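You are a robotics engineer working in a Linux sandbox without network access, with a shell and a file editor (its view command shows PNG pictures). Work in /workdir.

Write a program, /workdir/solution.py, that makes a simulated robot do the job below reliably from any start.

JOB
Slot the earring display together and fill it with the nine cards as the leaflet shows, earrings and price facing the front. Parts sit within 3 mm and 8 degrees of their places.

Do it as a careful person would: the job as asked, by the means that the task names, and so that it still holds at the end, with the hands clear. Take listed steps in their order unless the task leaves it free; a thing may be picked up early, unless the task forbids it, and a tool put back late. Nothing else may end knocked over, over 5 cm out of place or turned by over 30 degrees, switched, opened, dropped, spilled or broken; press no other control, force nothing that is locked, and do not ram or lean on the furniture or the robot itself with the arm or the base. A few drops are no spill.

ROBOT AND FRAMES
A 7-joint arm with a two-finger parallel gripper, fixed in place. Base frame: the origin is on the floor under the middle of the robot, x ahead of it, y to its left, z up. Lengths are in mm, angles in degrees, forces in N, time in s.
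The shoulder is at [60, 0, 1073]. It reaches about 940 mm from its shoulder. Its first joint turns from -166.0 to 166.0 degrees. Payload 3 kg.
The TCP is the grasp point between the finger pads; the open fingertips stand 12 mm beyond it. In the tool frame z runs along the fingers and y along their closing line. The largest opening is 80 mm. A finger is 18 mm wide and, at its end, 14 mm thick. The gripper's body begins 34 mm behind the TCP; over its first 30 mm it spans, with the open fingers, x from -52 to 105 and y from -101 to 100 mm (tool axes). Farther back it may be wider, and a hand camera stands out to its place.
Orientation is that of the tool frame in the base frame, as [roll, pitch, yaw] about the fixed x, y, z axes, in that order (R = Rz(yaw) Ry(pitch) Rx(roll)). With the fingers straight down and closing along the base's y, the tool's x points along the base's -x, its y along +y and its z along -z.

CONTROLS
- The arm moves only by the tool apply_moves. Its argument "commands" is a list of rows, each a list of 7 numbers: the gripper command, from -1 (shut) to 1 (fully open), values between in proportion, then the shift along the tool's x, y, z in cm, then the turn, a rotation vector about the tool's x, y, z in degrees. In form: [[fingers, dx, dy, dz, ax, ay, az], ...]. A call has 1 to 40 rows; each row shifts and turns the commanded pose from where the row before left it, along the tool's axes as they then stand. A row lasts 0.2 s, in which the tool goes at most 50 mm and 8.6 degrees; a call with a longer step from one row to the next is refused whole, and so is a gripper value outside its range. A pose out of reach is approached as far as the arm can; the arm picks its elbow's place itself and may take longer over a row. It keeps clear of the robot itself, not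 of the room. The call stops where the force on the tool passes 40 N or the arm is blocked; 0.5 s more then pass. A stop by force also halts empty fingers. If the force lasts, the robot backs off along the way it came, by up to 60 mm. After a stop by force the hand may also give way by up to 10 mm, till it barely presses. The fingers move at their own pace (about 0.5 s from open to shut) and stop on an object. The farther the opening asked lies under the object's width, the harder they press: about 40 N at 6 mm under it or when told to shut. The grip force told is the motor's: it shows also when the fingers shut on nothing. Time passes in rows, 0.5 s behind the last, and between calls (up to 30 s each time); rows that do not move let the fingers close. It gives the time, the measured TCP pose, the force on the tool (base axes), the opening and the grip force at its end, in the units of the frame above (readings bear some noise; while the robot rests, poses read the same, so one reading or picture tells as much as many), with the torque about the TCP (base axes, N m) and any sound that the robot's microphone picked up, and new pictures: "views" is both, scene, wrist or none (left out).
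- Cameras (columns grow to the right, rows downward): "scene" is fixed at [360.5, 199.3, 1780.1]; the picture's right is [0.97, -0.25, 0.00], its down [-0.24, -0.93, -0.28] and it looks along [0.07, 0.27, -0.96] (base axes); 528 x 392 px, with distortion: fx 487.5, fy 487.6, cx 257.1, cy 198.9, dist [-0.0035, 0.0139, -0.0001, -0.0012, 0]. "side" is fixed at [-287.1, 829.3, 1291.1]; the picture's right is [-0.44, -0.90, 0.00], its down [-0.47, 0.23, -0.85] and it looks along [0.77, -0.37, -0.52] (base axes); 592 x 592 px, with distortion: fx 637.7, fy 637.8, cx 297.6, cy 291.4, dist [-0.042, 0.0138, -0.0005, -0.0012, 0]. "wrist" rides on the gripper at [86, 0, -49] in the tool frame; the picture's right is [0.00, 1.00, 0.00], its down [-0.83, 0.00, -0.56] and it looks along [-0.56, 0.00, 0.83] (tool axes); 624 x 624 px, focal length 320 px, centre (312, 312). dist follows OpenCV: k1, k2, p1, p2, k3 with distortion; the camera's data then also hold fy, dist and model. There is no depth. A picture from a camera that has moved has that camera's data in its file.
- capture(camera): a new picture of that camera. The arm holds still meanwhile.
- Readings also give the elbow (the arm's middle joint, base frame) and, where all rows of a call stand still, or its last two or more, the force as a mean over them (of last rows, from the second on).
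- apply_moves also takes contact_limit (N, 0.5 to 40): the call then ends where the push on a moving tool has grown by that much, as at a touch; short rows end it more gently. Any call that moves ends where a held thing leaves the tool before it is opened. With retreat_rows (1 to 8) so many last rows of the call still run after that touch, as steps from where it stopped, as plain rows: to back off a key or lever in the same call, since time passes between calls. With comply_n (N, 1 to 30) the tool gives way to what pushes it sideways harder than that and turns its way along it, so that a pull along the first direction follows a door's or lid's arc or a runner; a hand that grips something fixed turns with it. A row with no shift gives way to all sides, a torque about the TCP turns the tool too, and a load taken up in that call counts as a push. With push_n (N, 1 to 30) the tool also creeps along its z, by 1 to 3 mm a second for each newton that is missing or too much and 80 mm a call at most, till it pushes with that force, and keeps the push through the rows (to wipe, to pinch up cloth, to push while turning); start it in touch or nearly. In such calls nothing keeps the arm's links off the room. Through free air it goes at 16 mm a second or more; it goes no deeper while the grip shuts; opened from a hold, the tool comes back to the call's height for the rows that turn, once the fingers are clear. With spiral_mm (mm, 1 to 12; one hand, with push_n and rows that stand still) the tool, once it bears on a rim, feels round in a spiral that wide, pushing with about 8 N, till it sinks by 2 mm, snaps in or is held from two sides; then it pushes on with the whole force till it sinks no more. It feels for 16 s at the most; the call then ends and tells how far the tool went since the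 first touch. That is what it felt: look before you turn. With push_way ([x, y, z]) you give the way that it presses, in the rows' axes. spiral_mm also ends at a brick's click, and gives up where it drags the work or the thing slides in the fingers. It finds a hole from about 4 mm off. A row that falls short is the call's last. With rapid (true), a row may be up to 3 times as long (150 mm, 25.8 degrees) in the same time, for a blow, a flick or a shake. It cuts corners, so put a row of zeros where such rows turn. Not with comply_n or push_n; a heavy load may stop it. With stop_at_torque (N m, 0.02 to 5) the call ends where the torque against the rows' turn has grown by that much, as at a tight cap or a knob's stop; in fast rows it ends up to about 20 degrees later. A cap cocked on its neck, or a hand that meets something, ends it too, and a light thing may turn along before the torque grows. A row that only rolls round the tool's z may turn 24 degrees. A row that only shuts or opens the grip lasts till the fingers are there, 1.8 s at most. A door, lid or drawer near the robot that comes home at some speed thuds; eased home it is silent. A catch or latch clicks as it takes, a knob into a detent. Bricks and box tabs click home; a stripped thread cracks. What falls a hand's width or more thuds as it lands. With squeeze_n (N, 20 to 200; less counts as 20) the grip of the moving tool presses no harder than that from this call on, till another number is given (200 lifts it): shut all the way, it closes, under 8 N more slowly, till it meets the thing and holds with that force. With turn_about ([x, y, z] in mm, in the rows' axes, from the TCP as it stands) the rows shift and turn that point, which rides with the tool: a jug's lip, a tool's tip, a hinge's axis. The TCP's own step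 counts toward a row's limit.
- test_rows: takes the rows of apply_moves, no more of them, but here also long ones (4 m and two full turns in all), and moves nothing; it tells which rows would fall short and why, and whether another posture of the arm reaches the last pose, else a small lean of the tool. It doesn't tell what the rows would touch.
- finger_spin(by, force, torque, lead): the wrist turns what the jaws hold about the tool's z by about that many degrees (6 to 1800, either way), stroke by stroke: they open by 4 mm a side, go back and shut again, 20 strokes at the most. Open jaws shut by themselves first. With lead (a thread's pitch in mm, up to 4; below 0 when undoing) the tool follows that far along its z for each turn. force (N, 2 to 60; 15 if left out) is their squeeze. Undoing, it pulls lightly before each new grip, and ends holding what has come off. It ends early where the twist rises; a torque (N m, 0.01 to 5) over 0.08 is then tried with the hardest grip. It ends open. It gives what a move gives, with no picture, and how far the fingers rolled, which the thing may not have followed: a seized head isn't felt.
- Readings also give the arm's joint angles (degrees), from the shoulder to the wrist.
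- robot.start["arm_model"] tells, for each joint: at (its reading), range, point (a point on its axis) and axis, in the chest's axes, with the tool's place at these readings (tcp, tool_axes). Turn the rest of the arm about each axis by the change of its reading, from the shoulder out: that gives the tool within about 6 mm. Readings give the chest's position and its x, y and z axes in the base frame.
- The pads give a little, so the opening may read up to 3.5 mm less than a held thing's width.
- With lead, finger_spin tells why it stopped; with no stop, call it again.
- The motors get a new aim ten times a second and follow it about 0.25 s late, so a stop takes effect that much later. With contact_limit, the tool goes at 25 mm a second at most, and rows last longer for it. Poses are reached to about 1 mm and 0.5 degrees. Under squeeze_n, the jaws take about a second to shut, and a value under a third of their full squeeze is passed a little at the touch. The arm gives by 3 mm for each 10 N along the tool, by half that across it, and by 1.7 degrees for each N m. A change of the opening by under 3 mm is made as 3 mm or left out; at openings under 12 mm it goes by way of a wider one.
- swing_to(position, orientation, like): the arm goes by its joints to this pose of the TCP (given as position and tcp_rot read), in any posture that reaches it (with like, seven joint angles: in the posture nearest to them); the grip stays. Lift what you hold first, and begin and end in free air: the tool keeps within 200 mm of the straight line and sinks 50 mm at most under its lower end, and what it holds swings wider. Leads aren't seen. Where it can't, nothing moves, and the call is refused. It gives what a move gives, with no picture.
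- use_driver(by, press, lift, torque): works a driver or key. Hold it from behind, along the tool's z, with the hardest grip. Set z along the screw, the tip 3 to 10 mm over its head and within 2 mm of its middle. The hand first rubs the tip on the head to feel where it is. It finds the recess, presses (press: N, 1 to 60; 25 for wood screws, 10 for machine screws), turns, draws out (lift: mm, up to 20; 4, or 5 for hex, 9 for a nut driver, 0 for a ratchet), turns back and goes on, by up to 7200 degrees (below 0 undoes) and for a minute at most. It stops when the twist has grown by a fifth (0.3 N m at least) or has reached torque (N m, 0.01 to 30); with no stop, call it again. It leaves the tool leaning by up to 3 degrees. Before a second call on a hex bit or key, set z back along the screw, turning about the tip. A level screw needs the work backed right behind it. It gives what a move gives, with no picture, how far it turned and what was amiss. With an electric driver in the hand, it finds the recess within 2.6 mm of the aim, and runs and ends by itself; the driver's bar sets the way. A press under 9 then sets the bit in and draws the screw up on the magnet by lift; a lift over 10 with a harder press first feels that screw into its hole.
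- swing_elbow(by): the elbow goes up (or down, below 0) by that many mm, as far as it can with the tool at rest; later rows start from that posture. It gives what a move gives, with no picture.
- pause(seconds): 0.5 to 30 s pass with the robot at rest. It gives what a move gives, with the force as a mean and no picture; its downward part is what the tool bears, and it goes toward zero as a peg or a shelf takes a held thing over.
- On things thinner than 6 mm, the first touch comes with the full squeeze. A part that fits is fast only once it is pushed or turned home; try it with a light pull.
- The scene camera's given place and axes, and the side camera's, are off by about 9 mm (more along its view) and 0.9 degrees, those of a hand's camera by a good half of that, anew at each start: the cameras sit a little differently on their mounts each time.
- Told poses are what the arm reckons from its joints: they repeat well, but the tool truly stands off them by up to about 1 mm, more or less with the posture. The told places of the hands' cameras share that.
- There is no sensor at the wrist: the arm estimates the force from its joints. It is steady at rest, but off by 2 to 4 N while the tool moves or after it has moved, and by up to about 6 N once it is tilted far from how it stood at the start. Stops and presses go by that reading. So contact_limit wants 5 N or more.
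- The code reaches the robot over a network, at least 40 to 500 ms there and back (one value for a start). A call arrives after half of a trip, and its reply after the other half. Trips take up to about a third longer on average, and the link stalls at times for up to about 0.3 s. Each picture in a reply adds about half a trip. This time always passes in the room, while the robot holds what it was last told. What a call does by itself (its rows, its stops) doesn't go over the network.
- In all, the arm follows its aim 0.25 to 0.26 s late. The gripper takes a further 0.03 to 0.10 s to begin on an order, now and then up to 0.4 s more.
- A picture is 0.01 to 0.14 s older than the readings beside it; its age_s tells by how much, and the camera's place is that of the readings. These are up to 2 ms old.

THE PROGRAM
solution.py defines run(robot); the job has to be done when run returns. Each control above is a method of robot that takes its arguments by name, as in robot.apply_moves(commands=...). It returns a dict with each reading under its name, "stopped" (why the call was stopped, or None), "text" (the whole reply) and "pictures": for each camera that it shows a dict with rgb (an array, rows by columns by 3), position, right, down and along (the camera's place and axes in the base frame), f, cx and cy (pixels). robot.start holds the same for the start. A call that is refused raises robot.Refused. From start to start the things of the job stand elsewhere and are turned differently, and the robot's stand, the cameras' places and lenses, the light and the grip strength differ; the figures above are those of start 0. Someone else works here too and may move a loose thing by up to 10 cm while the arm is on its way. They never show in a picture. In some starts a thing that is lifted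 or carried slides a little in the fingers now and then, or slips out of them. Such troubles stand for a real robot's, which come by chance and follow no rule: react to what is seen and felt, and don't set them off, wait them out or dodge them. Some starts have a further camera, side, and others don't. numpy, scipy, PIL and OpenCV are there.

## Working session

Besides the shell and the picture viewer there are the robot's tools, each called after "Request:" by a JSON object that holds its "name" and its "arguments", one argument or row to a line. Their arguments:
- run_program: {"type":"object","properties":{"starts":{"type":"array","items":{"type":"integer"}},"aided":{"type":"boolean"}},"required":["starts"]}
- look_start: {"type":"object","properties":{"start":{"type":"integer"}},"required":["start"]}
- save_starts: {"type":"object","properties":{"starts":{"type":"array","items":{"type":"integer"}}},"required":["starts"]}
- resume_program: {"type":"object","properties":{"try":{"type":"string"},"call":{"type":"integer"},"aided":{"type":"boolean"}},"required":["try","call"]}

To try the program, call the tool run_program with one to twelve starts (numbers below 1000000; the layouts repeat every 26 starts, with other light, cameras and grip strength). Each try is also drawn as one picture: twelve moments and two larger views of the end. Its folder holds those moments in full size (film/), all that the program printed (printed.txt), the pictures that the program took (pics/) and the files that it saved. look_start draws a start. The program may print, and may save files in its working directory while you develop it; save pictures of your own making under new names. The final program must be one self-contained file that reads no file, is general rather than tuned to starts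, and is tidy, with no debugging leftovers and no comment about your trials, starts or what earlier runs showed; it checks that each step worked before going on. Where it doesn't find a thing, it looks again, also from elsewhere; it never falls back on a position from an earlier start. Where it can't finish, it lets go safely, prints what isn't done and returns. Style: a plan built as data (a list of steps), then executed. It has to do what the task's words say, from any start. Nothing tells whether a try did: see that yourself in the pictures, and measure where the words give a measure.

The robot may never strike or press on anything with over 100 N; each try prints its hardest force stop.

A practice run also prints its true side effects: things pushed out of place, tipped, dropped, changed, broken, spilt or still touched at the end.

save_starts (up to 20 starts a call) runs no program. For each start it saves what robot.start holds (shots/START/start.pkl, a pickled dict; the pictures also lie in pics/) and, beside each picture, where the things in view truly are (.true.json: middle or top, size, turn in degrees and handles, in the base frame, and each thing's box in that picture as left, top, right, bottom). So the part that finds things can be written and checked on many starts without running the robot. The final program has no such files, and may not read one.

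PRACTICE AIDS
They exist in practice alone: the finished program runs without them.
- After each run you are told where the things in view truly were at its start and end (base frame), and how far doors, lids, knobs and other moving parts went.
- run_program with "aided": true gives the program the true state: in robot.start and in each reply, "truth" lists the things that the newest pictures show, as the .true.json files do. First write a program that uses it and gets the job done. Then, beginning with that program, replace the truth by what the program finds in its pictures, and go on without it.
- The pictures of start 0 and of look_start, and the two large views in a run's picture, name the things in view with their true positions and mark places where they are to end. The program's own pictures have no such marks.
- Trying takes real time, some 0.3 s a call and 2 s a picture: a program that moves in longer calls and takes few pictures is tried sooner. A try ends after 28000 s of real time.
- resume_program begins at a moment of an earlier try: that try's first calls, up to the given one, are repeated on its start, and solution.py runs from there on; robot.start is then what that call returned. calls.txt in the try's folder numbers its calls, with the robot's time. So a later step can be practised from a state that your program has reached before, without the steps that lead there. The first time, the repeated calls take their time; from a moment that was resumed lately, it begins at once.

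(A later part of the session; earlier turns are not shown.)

```bash
cd /workdir && ls && wc -l src/*.py && cat src/a_geom.py
```

```text
__pycache__
build.sh
dev
lg.sh
m1.png
m2.png
pics
runs
shots
solution.py
src
src_v1
src_v2
start0
tr.py
v1.png
v2.png
  297 src/a_geom.py
  335 src/b_vision.py
  124 src/c_arm.py
  642 src/d_job.py
 1398 total
"""Slots the earring display together and fills it with the nine cards.

Every part is found by fitting its outline to pictures of the hand camera. It is measured again
in the fingers over its place, set in by feel, and checked in a picture before the next step.
Poses are 4 x 4 matrices. The tray's frame has its origin under the middle of the display's
base, x to the display's right, y to its back and z up. Lengths are in mm, angles in degrees.
"""
from dataclasses import dataclass
from functools import lru_cache
from itertools import chain, islice, product

import cv2
import numpy as np
from numpy.linalg import inv, norm
from scipy.signal import fftconvolve
from scipy.spatial.transform import Rotation


# ---------------------------------------------------------------- poses

def pose(rotation=np.eye(3), place=(0, 0, 0)):
    T = np.eye(4)
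    T[:3, :3], T[:3, 3] = rotation, place
    return T


def shift(x=0.0, y=0.0, z=0.0):
    return pose(place=(x, y, z))


def spin(x=0.0, y=0.0, z=0.0):
    return pose(Rotation.from_rotvec([x, y, z], degrees=True).as_matrix())


def twist(six):
    return shift(*six[:3]) @ spin(*six[3:6])


def twists(sixes):
    T = np.repeat(np.eye(4)[None], len(sixes), 0)
    T[:, :3, :3] = Rotation.from_rotvec(sixes[:, 3:], degrees=True).as_matrix()
    T[:, :3, 3] = sixes[:, :3]
    return T


def typical(poses):
    return pose(poses[0, :3, :3], poses[:, :3, 3].mean(0))


def rotvec(T):
    return Rotation.from_matrix(T[:3, :3]).as_rotvec(degrees=True)


def apply(T, points):
    return np.asarray(points, float) @ T[:3, :3].T + T[:3, 3]


def heading(vector):
    return np.degrees(np.arctan2(vector[1], vector[0]))


def wrap(angle):
    return (angle + 180) % 360 - 180


def levelled(T):
    return shift(*T[:3, 3]) @ spin(z=heading(T[:3, 1]) - 90)


def between(a, b):
    return np.degrees(np.arccos(np.clip(np.dot(a, b) / norm(a) / norm(b), -1, 1)))


def span(reach, step):
    """Evenly spaced values from -reach to reach, 0 among them."""
    return np.arange(-round(reach / step), round(reach / step) + 1) * step


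def grid(*axes):
    return np.stack(np.meshgrid(*axes, indexing="ij"), -1).reshape(-1, len(axes)).astype(float)


def box(x, y, z):
    """Two opposite corners; a single number stands for that much to either side."""
    return np.array([sorted(a) if np.ndim(a) else (-a, a) for a in (x, y, z)], float).T


def clearance(T, boxes, solids):
    """At least how far the boxes at the pose T are from the solids, each a pose with boxes."""
    frames = inv(T) @ np.array([S for S, parts in solids for _ in parts])
    theirs = np.concatenate([parts for _, parts in solids])
    sides = frames[:, :3, :3].transpose(0, 2, 1)
    middles = frames[:, :3, 3] + np.einsum("mi,mij->mj", theirs.mean(1), sides)
    own = np.broadcast_to(np.eye(3), sides.shape)
    slant = np.cross(own[:, :, None], sides[:, None]).reshape(-1, 9, 3)
    axes = np.concatenate([own, sides, slant], 1)
    length = norm(axes, axis=2, keepdims=True)
    axes = np.where(length > 1e-6, axes / np.maximum(length, 1e-6), (0, 0, 1))
    apart = np.abs(axes @ boxes.mean(1).T - axes @ middles[:, :, None])
    apart -= np.abs(axes) @ (boxes[:, 1] - boxes[:, 0]).T / 2
    apart -= np.abs(axes @ frames[:, :3, :3]) @ (theirs[:, 1] - theirs[:, 0])[:, :, None] / 2
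    return apart.max(1).min()


# ---------------------------------------------------------------- the kit

class Shape:
    """A kind of part, with its origin in the middle of its foot, x along it and -y its front.

    edges:   (end, end, normal of one face, normal of the other)
    boxes:   its bulk, for what it hides and what the hand must keep off
    spots:   (point, normal) where its colour shows
    holds:   (x, z) where the middle of the pads may take it, the best first
    width:   between the pads; opening: of the fingers on their way to it
    turns:   about its z, that leave it the same
    holder:  the box of the rack it is delivered in
    """

    def __init__(self, name, colour, edges, boxes, spots, holds=(), width=0, opening=0,
                 turns=(0,), holder=None, convex=True):
        self.name, self.colour, self.holder, self.convex = name, colour, holder, convex
        self.holds, self.width, self.opening, self.turns = holds, width, opening, turns
        self.edges, self.boxes = np.array(edges, float), np.array(boxes)
        self.spots = np.array(spots, float)
        self.corners = np.unique(self.edges[:, :2].reshape(-1, 3), axis=0)
        self.middle = (self.corners.min(0) + self.corners.max(0)) / 2
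        self.radius = norm(self.corners - self.middle, axis=1).max()

    def samples(self, step):
        """Points along the edges, with their direction and the normals of both faces."""
        rows = []
        for a, b, n1, n2 in self.edges:
            length = norm(b - a)
            count = max(1, round(length / step))
            rows += [(a + (b - a) * (i + 0.5) / count, (b - a) / length, n1, n2)
                     for i in range(count)]
        return np.array(rows).transpose(1, 0, 2)


def prism(profile, thickness):
    """Edges of a board whose outline runs anticlockwise in x and z."""
    p = np.array(profile, float)
    along = np.roll(p, -1, 0) - p
    out = np.c_[along[:, 1], 0 * along[:, 0], -along[:, 0]] / norm(along, axis=1)[:, None]
    h, edges = thickness / 2, []
    for i, (x, z) in enumerate(p):
        x2, z2 = p[i] + along[i]
        edges += [((x, s * h, z), (x2, s * h, z2), out[i], (0, s, 0)) for s in (-1, 1)]
        edges.append(((x, -h, z), (x, h, z), out[i - 1], out[i]))
    return edges


def board(length, thickness, height):
    x = length / 2
    return prism([(-x, 0), (x, 0), (x, height), (-x, height)], thickness)


def slot(x, y, z, dx, dy):
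    p = [(x + i * dx / 2, y + j * dy / 2, z) for i, j in ((-1, -1), (1, -1), (1, 1), (-1, 1))]
    return [(p[i - 1], p[i], (0, 0, 1), (0, 0, 1)) for i in range(4)]


def hole(radius, facets=12):
    p = [apply(spin(z=360 * k / facets), (radius, 0, 0)) for k in range(facets)]
    return [(p[i - 1], p[i], (0, 0, -1), (0, 0, -1)) for i in range(facets)]


def lathe(profile, facets, axis=(0, 0)):
    """Edges of a round thing whose outline (radius, z) runs from its foot to its top."""
    def at(k, r, z):
        a = 2 * np.pi * k / facets
        return np.array([r * np.cos(a), r * np.sin(a), z])

    steps = np.diff(profile, axis=0)
    out = [(0, -1)] + [np.array([dz, -dr]) / np.hypot(dr, dz) for dr, dz in steps] + [(0, 1)]
    edges = []
    for k, (i, p) in product(range(facets), enumerate(profile)):
        edges.append((at(k, *p), at(k + 1, *p), at(k + 0.5, *out[i]), at(k + 0.5, *out[i + 1])))
        if i:
            edges.append((at(k, *profile[i - 1]), at(k, *p),
                          at(k - 0.5, *out[i]), at(k + 0.5, *out[i])))
    return [(a + (*axis, 0), b + (*axis, 0), n1, n2) for a, b, n1, n2 in edges]


def face_spots(points, thickness):
    return [((x, s * thickness / 2, z), (0, s, 0)) for x, z in points for s in (-1, 1)]


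def top_spots(points, z):
    return [((x, y, z), (0, 0, 1)) for x, y in points]


BASE = Shape(
    "base", "wood",
    board(250, 170, 14) + slot(-90, 15, 13, 6.9, 91.4) + slot(90, 15, 13, 6.9, 91.4)
    + slot(0, -68, 13, 111.4, 4.9)
    + [e for x in (-102, 102) for e in lathe([(3, 14), (3, 23.5)], 12, (x, -66))],
    [box(125, 85, (0, 14))],
    top_spots(product((-115, -40, 40, 115), (-50, 75)), 14))
SIDE = Shape(
    "side", "brown",
    prism([(-45, 0), (45, 0), (45, 10), (60, 10)]
          + [(x + dx, z + dz) for x, z in ((38, 92), (-2, 62), (-42, 32))
             for dx, dz in ((22, 0), (12.7, 0), (11.3, -6), (-11.3, -6), (-12.7, 0), (-18, 0))]
          + [(-60, 10), (-45, 10)], 6),
    [box(45, 3, (0, 26)), box(60, 3, (10, 26)), box((-20, 60), 3, (10, 56)),
     box((20, 60), 3, (10, 86))]
    + [box(x, 3, (z - 8, z)) for x, z in (((-60, -53.5), 32), ((-30.5, -20), 32),
                                          ((-20, -13.5), 62), ((9.5, 20), 62),
                                          ((20, 26.5), 92), ((49.5, 60), 92))],
    face_spots([(-52, 19), (-30, 19), (-12, 49), (10, 49), (0, 25), (28, 79), (52, 79), (52, 50),
                (52, 22)], 6) + top_spots([(38, 0)], 86)
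    + [((60, 0, z), (1, 0, 0)) for z in (25, 50, 75)],
    [(30, 68), (44, 78)], 6, 21, holder=box(62, 10, (0, 10)), convex=False)
RAIL = Shape(
    "rail", "wood",
    board(230, 22, 20) + [e for x in (-70, 0, 70) for e in slot(x, 0, 19, 52.8, 2.0)],
    [box(115, 11, (0, 20))],
    top_spots(product((-108, -70, -35, 35, 70, 108), (-6, 6)), 20)
    + face_spots([(x, 11) for x in (-105, -35, 35, 105)], 22),
    [(0, 10), (-35, 10), (35, 10)], 22, 31, turns=(0, 180))
CONE = Shape(
    "cone", "brown", lathe([(12.5, 0), (12.5, 13), (3.5, 48), (1.2, 50)], 24) + hole(3.6),
    [box(10.5, 10.5, (0, 18)), box(7.5, 7.5, (18, 34)), box(4, 4, (34, 50))],
    [((r * c, r * s, z), (c, s, 0.1)) for r, z in ((8, 7), (7, 20), (3, 36))
     for c, s in ((1, 0), (0, 1), (-1, 0), (0, -1))],
    [(0, 12), (0, 16)], 25, 40, turns=range(0, 360, 15))
PLAQUE = Shape(
    "plaque", "purple", board(109.6, 3.6, 33.8), [box(55, 2, (0, 34))],
    face_spots([(x, 30) for x in (-50, -25, 0, 25, 50)], 4)
    + top_spots([(x, 0) for x in (-45, -25, 25, 45)], 34),
    [(0, 34), (-30, 34), (30, 34)], 4, 19, holder=box(60, 8, (0, 10)))
CARDS = {colour: Shape(
    colour + " card", colour, board(52, 1.6, 72),
    [box(26, 0.8, (0, 72)), box((-21, -4), (-5.5, -1), (22, 52)), box((4, 21), (-5.5, -1), (22, 52))],
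    face_spots([(-22, 68), (0, 69), (22, 68), (-22, 54), (22, 54), (0, 52), (0, 20)], 1.6)
    + [((26 * s, 0, z), (s, 0, 0)) for z in (20, 40, 60) for s in (-1, 1)],
    [(0, 66), (-20, 66), (20, 66)], 1.6, 17, holder=box(38, 8, (0, 12)), convex=False)
    for colour in ("pink", "teal", "black")}

# Hue, saturation and value ranges. A hue range may pass through 0.
COLOURS = {
    "mat": ((195, 260), (0.08, 0.60), (0.10, 0.85)),
    "wood": ((27, 75), (0.12, 0.75), (0.28, 1.0)),
    "brown": ((355, 33), (0.42, 1.0), (0.10, 1.0)),
    "pink": ((300, 355), (0.14, 0.80), (0.25, 1.0)),
    "teal": ((155, 200), (0.28, 1.0), (0.12, 1.0)),
    "purple": ((255, 320), (0.25, 1.0), (0.10, 1.0)),
    "black": ((0, 360), (0.0, 0.45), (0.0, 0.36)),
}


def colour_mask(rgb, colour):
    h, s, v = cv2.split(cv2.cvtColor(cv2.GaussianBlur(rgb.astype(np.float32) / 255, (0, 0), 0.8),
                                     cv2.COLOR_RGB2HSV))
    (h0, h1), (s0, s1), (v0, v1) = COLOURS[colour]
    hue = (h >= h0) & (h <= h1) if h0 < h1 else (h >= h0) | (h <= h1)
    return hue & (s >= s0) & (s <= s1) & (v >= v0) & (v <= v1 + 0.01)


def finger_boxes(gap):
    g = gap / 2
    return np.array([box(x, (s * (g + y0), s * (g + y1)), z) for s in (-1, 1)
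                     for x, y0, y1, z in ((9.3, 0, 14.3, (-5.5, 12)), (10, 7, 20, (-14, -5.5)),
                                          (10.5, 10, 27, (-34, -14)))])


HAND_BOXES = np.array([
    box(24, 101, (-50, -34)), box(32, 101, (-140, -50)), box((-53, 0), 26, (-90, -45)),
    box((78, 97), 14, (-80, -45)), box((78, 107), 14, (-80, -56)), box((0, 90), 8, (-100, -64)),
    box(50, 55, (-260, -95))])


@dataclass(eq=False)
class Thing:
    """A part at a pose, with how well that pose fitted the pictures and its guess."""
    shape: Shape
    T: np.ndarray
    racked: bool = False
    quality: float = 0.0
    surprise: float = 0.0

    @property
    def rack(self):
        return levelled(self.T), self.shape.holder[None]

    @property
    def middle(self):
        return apply(self.T, self.shape.middle)

    @property
    def corners(self):
        return apply(self.T, self.shape.corners)

    @property
    def solid(self):
        return self.T, self.shape.boxes
```

```bash
cd /workdir && cat src/b_vision.py
```

```text
# ---------------------------------------------------------------- seeing

def told_camera(picture):
    u, _, vt = np.linalg.svd(np.array([picture[k] for k in ("right", "down", "along")]).T)
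    return pose(u @ vt, picture["position"])


def blocked(eye, points, solids, margin):
    """Which points have one of the solids, grown by margin, in their line of sight."""
    hit = np.zeros(len(points), bool)
    for T, boxes in solids:
        back = inv(T)
        start = apply(back, eye)
        ray = apply(back, points) - start
        ray = np.where(np.abs(ray) < 1e-9, 1e-9, ray)[:, None]
        a, b = (boxes[:, 0] - margin - start) / ray, (boxes[:, 1] + margin - start) / ray
        near, far = np.minimum(a, b).max(2), np.maximum(a, b).min(2)
        hit |= ((near < far) & (near < 1) & (far > 0)).any(1)
    return hit


def facing(sight, n1, n2):
    """Which edge points show, by their faces, and which of them lie on the outline."""
    sight = sight / norm(sight, axis=-1, keepdims=True)
    a, b = (sight * n1).sum(-1), (sight * n2).sum(-1)
    outline, bend = (a > 0) != (b > 0), (n1 * n2).sum(-1)
    return outline | (np.minimum(a, b) > 0.08) & ((bend < 0.4) | (bend > 0.9999)), outline


def edge_maps(soft):
    """For eight directions: how clear an edge runs that way near each pixel (0 to 1).

    Steps of colour count by how far they stand out of the picture's grain and shading. The
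    matrix that scales them so is given too.
    """
    image = np.log(cv2.GaussianBlur(soft, (0, 0), 0.65) + 25)
    gx, gy = (cv2.Sobel(image, cv2.CV_32F, *d) / 4 for d in ((1, 0), (0, 1)))
    grain = np.concatenate([g[::3, ::3].reshape(-1, 3) for g in (gx, gy)])
    for _ in range(6):
        scale = np.linalg.cholesky(inv(grain.T @ grain / len(grain) + 4e-6 * np.eye(3)))
        grain = grain[norm(grain @ scale, axis=1) < 3.5]
    gx, gy = gx @ scale, gy @ scale
    xx, yy, xy = (gx * gx).sum(2), (gy * gy).sum(2), (gx * gy).sum(2)
    strength, way = np.sqrt(np.hypot(xx - yy, 2 * xy)), np.arctan2(2 * xy, xx - yy) / 2
    here, across = np.indices(way.shape)[::-1], np.array([np.cos(way), np.sin(way)])
    ridge = np.all([strength >= cv2.remap(strength, *np.float32(here + k * across),
                                          cv2.INTER_LINEAR) for k in (-1, 1)], 0)
    clear = ridge * np.clip((strength - 2.2) / 4, 0, 1)
    maps = [np.float32(clear * np.clip(-np.cos(2 * way - k * np.pi / 4) * 2.5 - 1.3, 0, 1))
            for k in range(8)]
    return np.array([cv2.GaussianBlur(cv2.dilate(m, np.ones((3, 3))), (0, 0), 0.8)
                     for m in maps]), scale


class Shot:
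    """A picture of the hand camera; mount corrects the camera's told place."""

    def __init__(self, picture, tool, gap, mount):
        self.rgb, self.f = picture["rgb"], picture["f"]
        self.centre = np.array([picture["cx"], picture["cy"]]) - 0.5
        self.size = np.array(self.rgb.shape[1::-1])
        self.told, self.tool, self.mount = told_camera(picture), tool, mount
        self.fingers = (tool, finger_boxes(gap))
        self.soft = cv2.GaussianBlur(self.rgb.astype(np.float32), (0, 0), 0.7)
        self.edges, self.scale = edge_maps(self.soft)
        self.cache = {}

    @property
    def camera(self):
        return self.told @ self.mount

    def project(self, points, camera=None):
        camera = self.camera if camera is None else camera
        q = (points - camera[:3, 3]) @ camera[:3, :3]
        return q[..., :2] / np.maximum(q[..., 2:], 1.0) * self.f + self.centre

    def inside(self, pixels, border=4):
        return ((pixels > border) & (pixels < self.size - 1 - border)).all(-1)

    def lookup(self, image, pixels, *layer):
        x, y = np.moveaxis(np.clip(np.rint(pixels), 0, self.size - 1).astype(int), -1, 0)
        return image[(*layer, y, x)]

    def mask(self, colour):
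        if colour not in self.cache:
            self.cache[colour] = colour_mask(self.rgb, colour)
        return self.cache[colour]

    def open_to_view(self, thing, points, others):
        eye = self.camera[:3, 3]
        rack = [thing.rack] if thing.racked else []
        seen = self.inside(self.project(points))
        seen &= ~blocked(eye, points, [self.fingers] + others + rack, 1.2)
        return seen if thing.shape.convex else seen & ~blocked(eye, points, [thing.solid], -0.75)

    def pixels(self, poses, local):
        """Where the points show, for each of many poses."""
        view = np.float32(inv(self.camera) @ poses)
        q = view[:, :3] @ np.float32(np.c_[local, np.ones(len(local))].T)
        return (q[:, :2] / np.maximum(q[:, 2:], 1.0)).transpose(0, 2, 1) * self.f + self.centre

    def colour_share(self, colour, spots, poses):
        """For poses that lie close together: how many of the spots in view have the colour."""
        sight = apply(inv(typical(poses)), self.camera[:3, 3]) - spots[:, 0]
        shown = (sight * spots[:, 1]).sum(1) > 0.1 * norm(sight, axis=1)
        pixels = self.pixels(poses, spots[shown, 0])
        inside = self.inside(pixels)
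        return (self.lookup(self.mask(colour), pixels) & inside).sum(1) / \
            np.maximum(inside.sum(1), 2.5)

    def edge_share(self, samples, poses):
        """For poses that lie close together: how much of the edges in view the picture shows."""
        usual = typical(poses)
        shown, outline = facing(apply(inv(usual), self.camera[:3, 3]) - samples[0], *samples[2:])
        local, along, weight = samples[0, shown], samples[1, shown], 0.4 + 0.6 * outline[shown]
        way = self.project(apply(usual, local + 0.5 * along)) - self.project(apply(usual, local))
        layer = np.rint(np.arctan2(way[:, 1], way[:, 0]) / (np.pi / 8)).astype(int) % 8
        pixels = self.pixels(poses, local)
        return (self.lookup(self.edges, pixels, layer) * self.inside(pixels)) @ weight / \
            max(weight.sum(), 1)

    def match(self, thing, others, reach):
        """Looks across the thing's edges for the picture's own, up to reach pixels away.

        Gives the edge points in the thing's frame, the pixels found, the directions across,
        which were found, and which lie on the outline.
        """
        shape = thing.shape
        local, along, n1, n2 = shape.samples(np.clip(shape.radius / 25, 1.5, 3.0))
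        R = thing.T[:3, :3].T
        points = apply(thing.T, local)
        shown, outline = facing(self.camera[:3, 3] - points, n1 @ R, n2 @ R)
        shown[shown] = self.open_to_view(thing, points[shown], others)
        local, points, along = local[shown], points[shown], along[shown] @ R
        if not len(local):
            return local, np.zeros((0, 2)), np.zeros((0, 2)), shown[shown], shown[shown]
        pixels = self.project(points)
        way = self.project(points + 0.1 * along) - pixels
        way /= norm(way, axis=1, keepdims=True) + 1e-9
        across = way[:, ::-1] * (-1, 1)
        t = span(reach + 1, 0.5)
        line = pixels[:, None] + t[:, None] * across[:, None]
        profile = sum(cv2.remap(self.soft, (line + k * way[:, None]).astype(np.float32), None,
                                cv2.INTER_LINEAR, borderMode=cv2.BORDER_REPLICATE)
                      for k in (-1, 0, 1)) / 3
        profile = profile / (profile.mean(1, keepdims=True) + 25) @ self.scale
        slope, t = norm(profile[:, 2:] - profile[:, :-2], axis=2), t[2:-2]
        a, b, c = slope[:, :-2], slope[:, 1:-1], slope[:, 2:]
        peaks = np.where((b >= a) & (b >= c), np.log1p(b) * np.exp(-(t / reach) ** 2 * 0.7), 0)
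        i, k = np.arange(len(b)), peaks.argmax(1)
        a, b, c = a[i, k], b[i, k], c[i, k]
        found = (peaks[i, k] > 0) & (b > 1.5)
        offset = t[k] + 0.25 * (a - c) / np.minimum(a - 2 * b + c, -1e-6)
        return local, pixels + np.where(found, offset, 0)[:, None] * across, across, found, \
            outline[shown]


def solve(residuals, start, sigmas, softness):
    """Robust least squares for parameters that lie within about sigmas of zero."""
    x, sigmas = np.array(start, float), np.asarray(sigmas, float)
    for _ in range(4):
        r = residuals(x)
        J = np.array([(residuals(x + 0.01 * e) - r) / 0.01 for e in np.eye(len(x))]).T
        w = 1 / (1 + (r / softness) ** 2) / (4 * softness ** 2)
        x -= np.linalg.solve(J.T @ (J * w[:, None]) + np.diag(sigmas ** -2),
                             J.T @ (w * r) + x / sigmas ** 2)
    return x


def fit(thing, shots, others, sigmas, pivot, reaches=(5, 4, 2.5, 2), firsts=None, mount_sigmas=()):
    """The thing, moved so that its edges meet those in the shots, and rated.

    It shifts along and turns about the pivot's axes, each by about sigmas. firsts holds, for
    each shot, where to look for the edges at first. With mount_sigmas the correction of the
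    camera's mount is fitted too and left in the shots.
    """
    rest, mount = inv(pivot) @ thing.T, shots[0].mount
    x = np.zeros(6 + len(mount_sigmas))
    result = Thing(thing.shape, thing.T, thing.racked)
    for reach in reaches:
        matches = [shot.match(guess, others, reach)
                   for shot, guess in zip(shots, firsts or [result] * len(shots))]

        def residuals(x):
            T = pivot @ twist(x) @ rest
            fix = mount @ twist(x[6:]) if len(x) > 6 else mount
            return np.concatenate([
                ((shot.project(apply(T, local), shot.told @ fix) - pixels) * across).sum(1)[found]
                for shot, (local, pixels, across, found, _) in zip(shots, matches)])

        for softness in (30, 5, 1) if firsts else (max(0.45, reach / 4),):
            x = solve(residuals, x, [*sigmas, *mount_sigmas], softness)
        result.T, firsts = pivot @ twist(x) @ rest, None
        for shot in shots if len(x) > 6 else ():
            shot.mount = mount @ twist(x[6:])
    result.quality, result.surprise = rate(result, shots, others), norm(x[:6] / sigmas)
    return result


def locate(thing, shots, others, sigmas, pivot=None, tries=1500):
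    """The thing where the shots show it best, within about sigmas of where it was thought to be."""
    shape, pivot = thing.shape, thing.T if pivot is None else pivot
    samples = shape.samples(max(3.0, shape.radius / 12))
    views = [(shot, samples[:, shot.open_to_view(thing, apply(thing.T, samples[0]), others)])
             for shot in shots]
    random, kept = np.random.default_rng(0), np.zeros((1, 6))
    for size in (1.3, 0.5, 0.2):
        moves = kept[random.integers(len(kept), size=tries)] + random.normal(0, size, (tries, 6))
        moves = np.concatenate([kept, moves])
        poses = pivot @ twists(moves * sigmas) @ inv(pivot) @ thing.T
        score = np.mean([shot.edge_share(shown, poses)
                         * (0.5 + 0.5 * shot.colour_share(shape.colour, shape.spots, poses))
                         for shot, shown in views], 0) - 0.01 * norm(moves, axis=1)
        best = np.argsort(-score)
        kept = moves[best[:40]]
    guesses = [thing.T, *islice(distinct(poses[best], shape, 1.0), 8)]
    return max((fit(thing, shots, others, sigmas, pivot, (3, 2.5, 2, 2),
                    firsts=[Thing(shape, T, thing.racked)] * len(shots)) for T in guesses),
               key=lambda t: t.quality - 0.015 * t.surprise)


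def rate(thing, shots, others):
    """0 to 1: how much of its outline and of its colour the shots show where it should be."""
    hits, colours = [], []
    for shot in shots:
        local, pixels, across, found, outline = shot.match(thing, others, 2.5)
        near = np.abs(((shot.project(apply(thing.T, local)) - pixels) * across).sum(1)) < 1.2
        layer = np.rint(np.arctan2(across[:, 0], -across[:, 1]) / (np.pi / 8)).astype(int) % 8
        strong = np.clip(shot.lookup(shot.edges, pixels, layer) * 3, 0, 1)
        hits += list((found * near * strong)[outline])
        points = apply(thing.T, thing.shape.spots[:, 0])
        sight = shot.camera[:3, 3] - points
        shown = (sight * (thing.shape.spots[:, 1] @ thing.T[:3, :3].T)).sum(1) > \
            0.15 * norm(sight, axis=1)
        shown &= shot.open_to_view(thing, points, others)
        colours += list(shot.lookup(shot.mask(thing.shape.colour), shot.project(points))[shown])
    if len(hits) < 12:
        return 0.0
    return float(np.mean(hits) * min(1, (sum(colours) + 0.5) / (0.8 * len(colours) + 0.5)))


def rank(shape, shots, turns, places, racked=False):
    """The likely ones of all poses that a turn and a place make, best first."""
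    samples = shape.samples(max(6.0, shape.radius / 8))
    if racked:
        samples = samples[:, samples[0, :, 2] > shape.holder[1, 2] + 1]
    _, tiles = np.unique(places[:, :2] // 50, axis=0, return_inverse=True)
    best = []
    for tile in (places[tiles.ravel() == i] for i in np.unique(tiles)):
        views = [s for s in shots if s.inside(s.project(tile.mean(0)), -30)]
        for turn in turns if 2 * len(views) > len(shots) else ():
            poses = np.repeat(turn[None], len(tile), 0)
            poses[:, :3, 3] += tile
            colour = np.array([s.colour_share(shape.colour, shape.spots, poses) for s in views])
            likely = colour.mean(0) > 0.55
            if likely.any():
                poses = poses[likely]
                score = np.mean([s.edge_share(samples, poses) * (0.5 + 0.5 * share[likely])
                                 for s, share in zip(views, colour)], 0)
                best += [(score[i], poses[i].copy()) for i in np.argsort(-score)[:10]]
    return [T for _, T in sorted(best, key=lambda b: -b[0])[:5000]]


def distinct(ranked, shape, apart):
    """Those poses of a ranking that lie farther than apart from all better ones."""
    marks = np.full((1, 2, 3), np.inf)
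    for T in ranked:
        mark = apply(T, [shape.middle, shape.middle + (0, 0, 20)])
        if norm(mark - marks, axis=2).max(1).min() > apart:
            marks = np.concatenate([marks, mark[None]])
            yield T


MAT_X, MAT_Y, RIM = 392, (-130, 112), 8
TABLE_DROP, TABLE_EDGE = 9, -155


def off_mat(x, y):
    """How far points of the tray's frame lie outside its mat."""
    return np.maximum(np.abs(x) - MAT_X, np.maximum(MAT_Y[0] - y, y - MAT_Y[1]))


def tray_in(picture):
    """Roughly the tray's frame and how well it fits, from a fixed camera's picture.

    The tray shows as a blue mat with the pale base in its middle and its front to the robot.
    """
    step, camera = 6.0, told_camera(picture)
    masks = [colour_mask(picture["rgb"], c).astype(np.float32) for c in ("mat", "wood")]
    xs = span(1100, step)
    offsets = grid(span(450, step), span(450, step))
    side = len(span(450, step))

    def seen_from_above(z):
        q = apply(inv(camera), grid(xs, xs, [z]))
        flat = q[:, :2] / np.maximum(q[:, 2:], 1)
        r2 = np.minimum((flat ** 2).sum(1, keepdims=True), 1)
        k = picture.get("dist", (0, 0))
        pixels = flat * (1 + k[0] * r2 + k[1] * r2 ** 2) * picture["f"] \
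            + (picture["cx"], picture["cy"])
        pixels = pixels.reshape(len(xs), len(xs), 2).astype(np.float32)
        return [cv2.remap(m, pixels, None, cv2.INTER_LINEAR) for m in masks]

    def best_at(z, yaws):
        mat, wood = seen_from_above(z)
        results = []
        for yaw in yaws:
            u, v = (offsets @ spin(z=yaw)[:2, :2]).T.reshape(2, side, side)
            out = off_mat(u, v) + 5
            base = (np.abs(u) < 125) & (np.abs(v) < 85)
            on_mat = 1.0 * (out < 0) - 2.5 * base - 2.0 * ((out > 0) & (out < 40))
            on_wood = 1.0 * base - 1.0 * ((np.abs(u) < 150) & (out < 0) & ~base)
            score = fftconvolve(mat, on_mat[::-1, ::-1], "same") \
                + fftconvolve(wood, on_wood[::-1, ::-1], "same")
            i, j = np.unravel_index(score.argmax(), score.shape)
            T = shift(xs[i], xs[j], z) @ spin(z=yaw)
            if T[:2, 1] @ T[:2, 3] > 0:
                results.append((score[i, j] / (out < 0).sum(), yaw, T))
        return max(results, key=lambda r: r[0], default=(0, 0, np.eye(4)))

    _, yaw, _ = max((best_at(z, range(0, 360, 6)) for z in (650, 800)), key=lambda r: r[0])
    score, _, T = max((best_at(z, yaw + span(4.5, 1.5)) for z in range(550, 951, 20)),
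                      key=lambda r: r[0])
    return T, score


def base_in(shot, near, reach, height, turn):
    """The base as one shot shows it, within that reach, height and turn of the pose near."""
    turns = [spin(z=heading(near[:3, 0]) + a) for a in span(turn, 1.5)]
    places = apply(near, grid(span(reach, 3), span(reach, 3), span(height, height / 8)))
    fits = [fit(Thing(BASE, T), [shot], [], (10, 10, 10, 1.5, 1.5, 3), T, (8, 6, 4, 2))
            for T in islice(distinct(rank(BASE, [shot], turns, places), BASE, 4), 3)]
    return max(fits, key=lambda t: t.quality, default=Thing(BASE, near))
```

```bash
cd /workdir && cat src/c_arm.py
```

```text
# ---------------------------------------------------------------- moving

WRIST_MIDDLE, WRIST_RANGE = -45.0, 160.0
CAMERA = (86, 0, -49)
SHOULDER, ARM_LENGTH, HAND_LENGTH, WRIST_OFFSET = np.array([60, 0, 1073]), 716.0, 207.0, 88.0


class Mishap(Exception):
    """Something went wrong that a new look and a new try may mend."""


def hand(x, y, z, yaw=0.0, pitch=0.0):
    """A pose of the tool, fingers down. At yaw 0 they close along x and the camera looks to +y.

    A positive pitch raises the camera's side of the hand.
    """
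    return shift(x, y, z) @ spin(z=yaw + 90) @ spin(y=180) @ spin(y=pitch)


def spare_reach(tool):
    """How much farther the arm could stretch with the tool at this pose."""
    x, y, z = apply(inv(tool), SHOULDER)
    return ARM_LENGTH - np.hypot(z + HAND_LENGTH, np.hypot(x, y) - WRIST_OFFSET)


def lean(tool):
    return between(tool[:3, 2], (0, 0, -1))


def backed_off(tool, by):
    """The tool, drawn that far upward along the faces of its pads."""
    up = tool[2, :3] * (1, 0, 1)
    return tool @ shift(*by * up / norm(up))


class Arm:
    """The arm and its camera; held is the part in the fingers, at its pose in the tool frame."""

    def __init__(self, robot):
        self.robot, self.mount = robot, np.eye(4)
        self.opening = min(robot.start["finger_gap"], 80.0)
        self.held, self.held_gap = None, 0.0
        self.read(robot.start)

    def read(self, reply):
        rotation = Rotation.from_euler("xyz", reply["tcp_rot"], degrees=True).as_matrix()
        self.T = pose(rotation, reply["position"])
        self.gap, self.joints = reply["finger_gap"], reply["joint angles"]
        self.stopped = reply["stopped"]
        if self.held and self.gap < self.held_gap / 2:
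            name, self.held = self.held.shape.name, None
            raise Mishap(f"the {name} slipped out of the fingers")

    def wrist_at(self, tool):
        """How far from its middle the last joint would about be with the tool at this pose."""
        return wrap(self.joints[6] - WRIST_MIDDLE + heading(tool[:3, 3]) - heading(self.T[:3, 3])
                    - heading(tool[:3, 1]) + heading(self.T[:3, 1]))

    def path(self, goals, step=40.0, eased=True, start=None):
        """The poses, a row apart, on straight ways through the goals; the wrist never winds up."""
        path = [self.T if start is None else start]
        for goal in goals:
            start = path[-1]
            yaw = self.wrist_at(start) - self.wrist_at(goal) \
                + wrap(heading(goal[:3, 3]) - heading(start[:3, 3]))
            tilt = rotvec(inv(start) @ spin(z=-yaw) @ goal)
            way = goal[:3, 3] - start[:3, 3]
            size = max(norm(way) / step, (abs(yaw) + norm(tilt)) / 8.0)
            count = max(1, int(np.ceil(size * (1.3 if eased else 1))))
            for t in np.arange(1, count + 1) / count:
                t -= 0.3 * eased * np.sin(2 * np.pi * t) / (2 * np.pi)
                rotation = (spin(z=yaw * t) @ start @ spin(*tilt * t))[:3, :3]
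                path.append(pose(rotation, start[:3, 3] + way * t))
        return path

    def follow(self, path, **options):
        steps = [inv(a) @ b for a, b in zip(path, path[1:])]
        rows = [[self.opening / 40 - 1, *map(float, s[:3, 3] / 10), *map(float, rotvec(s))]
                for s in steps]
        for first in range(0, len(rows), 40):
            self.read(self.robot.apply_moves(commands=rows[first:first + 40], **options))
            if self.stopped:
                return False
        miss = inv(path[-1]) @ self.T
        return norm(miss[:3, 3]) < 6 and norm(rotvec(miss)) < 3

    def move(self, *goals, step=40.0):
        """Goes through the poses in free air; tells whether it got to the last."""
        return self.follow(self.path(goals, step))

    def feel(self, goal, limit=7.0, step=5.0):
        """Goes slowly to the pose; tells whether it got there without a touch."""
        return self.follow(self.path([goal], step, eased=False), contact_limit=limit)

    def settle(self, goal, tip, within=0.3, tries=5):
        """Nudges the tool until its point tip is over that point's place in the goal."""
        for _ in range(tries):
            miss = apply(goal, tip) - apply(self.T, tip)
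            tilt = rotvec(goal @ inv(self.T))
            if norm(miss[:2]) < within and abs(miss[2]) < 1 and np.abs(tilt).max() < 0.45:
                return
            tilt = np.where(np.abs(tilt) > 0.25, tilt, 0)
            about = shift(*apply(self.T, tip))
            self.move(shift(*0.75 * miss) @ about @ spin(*0.75 * tilt) @ inv(about) @ self.T)

    def feel_round(self):
        """Lets a part that bears on the rim of its hole feel its way in."""
        self.follow([self.T] * 3, push_n=8, spiral_mm=4, push_way=[*map(float, -self.T[2, :3])])

    def raise_elbow(self):
        """Over many moves the elbow drifts aside, which would cost the arm its reach."""
        if abs(self.joints[2]) > 30:
            self.read(self.robot.swing_elbow(by=300))

    def grip(self, opening):
        self.opening, self.held = opening, None
        self.follow([self.T, self.T])
        self.held_gap = self.gap

    def shot(self):
        picture = self.robot.capture(camera="wrist")["pictures"]["wrist"]
        return Shot(picture, self.T, self.gap, self.mount)
```

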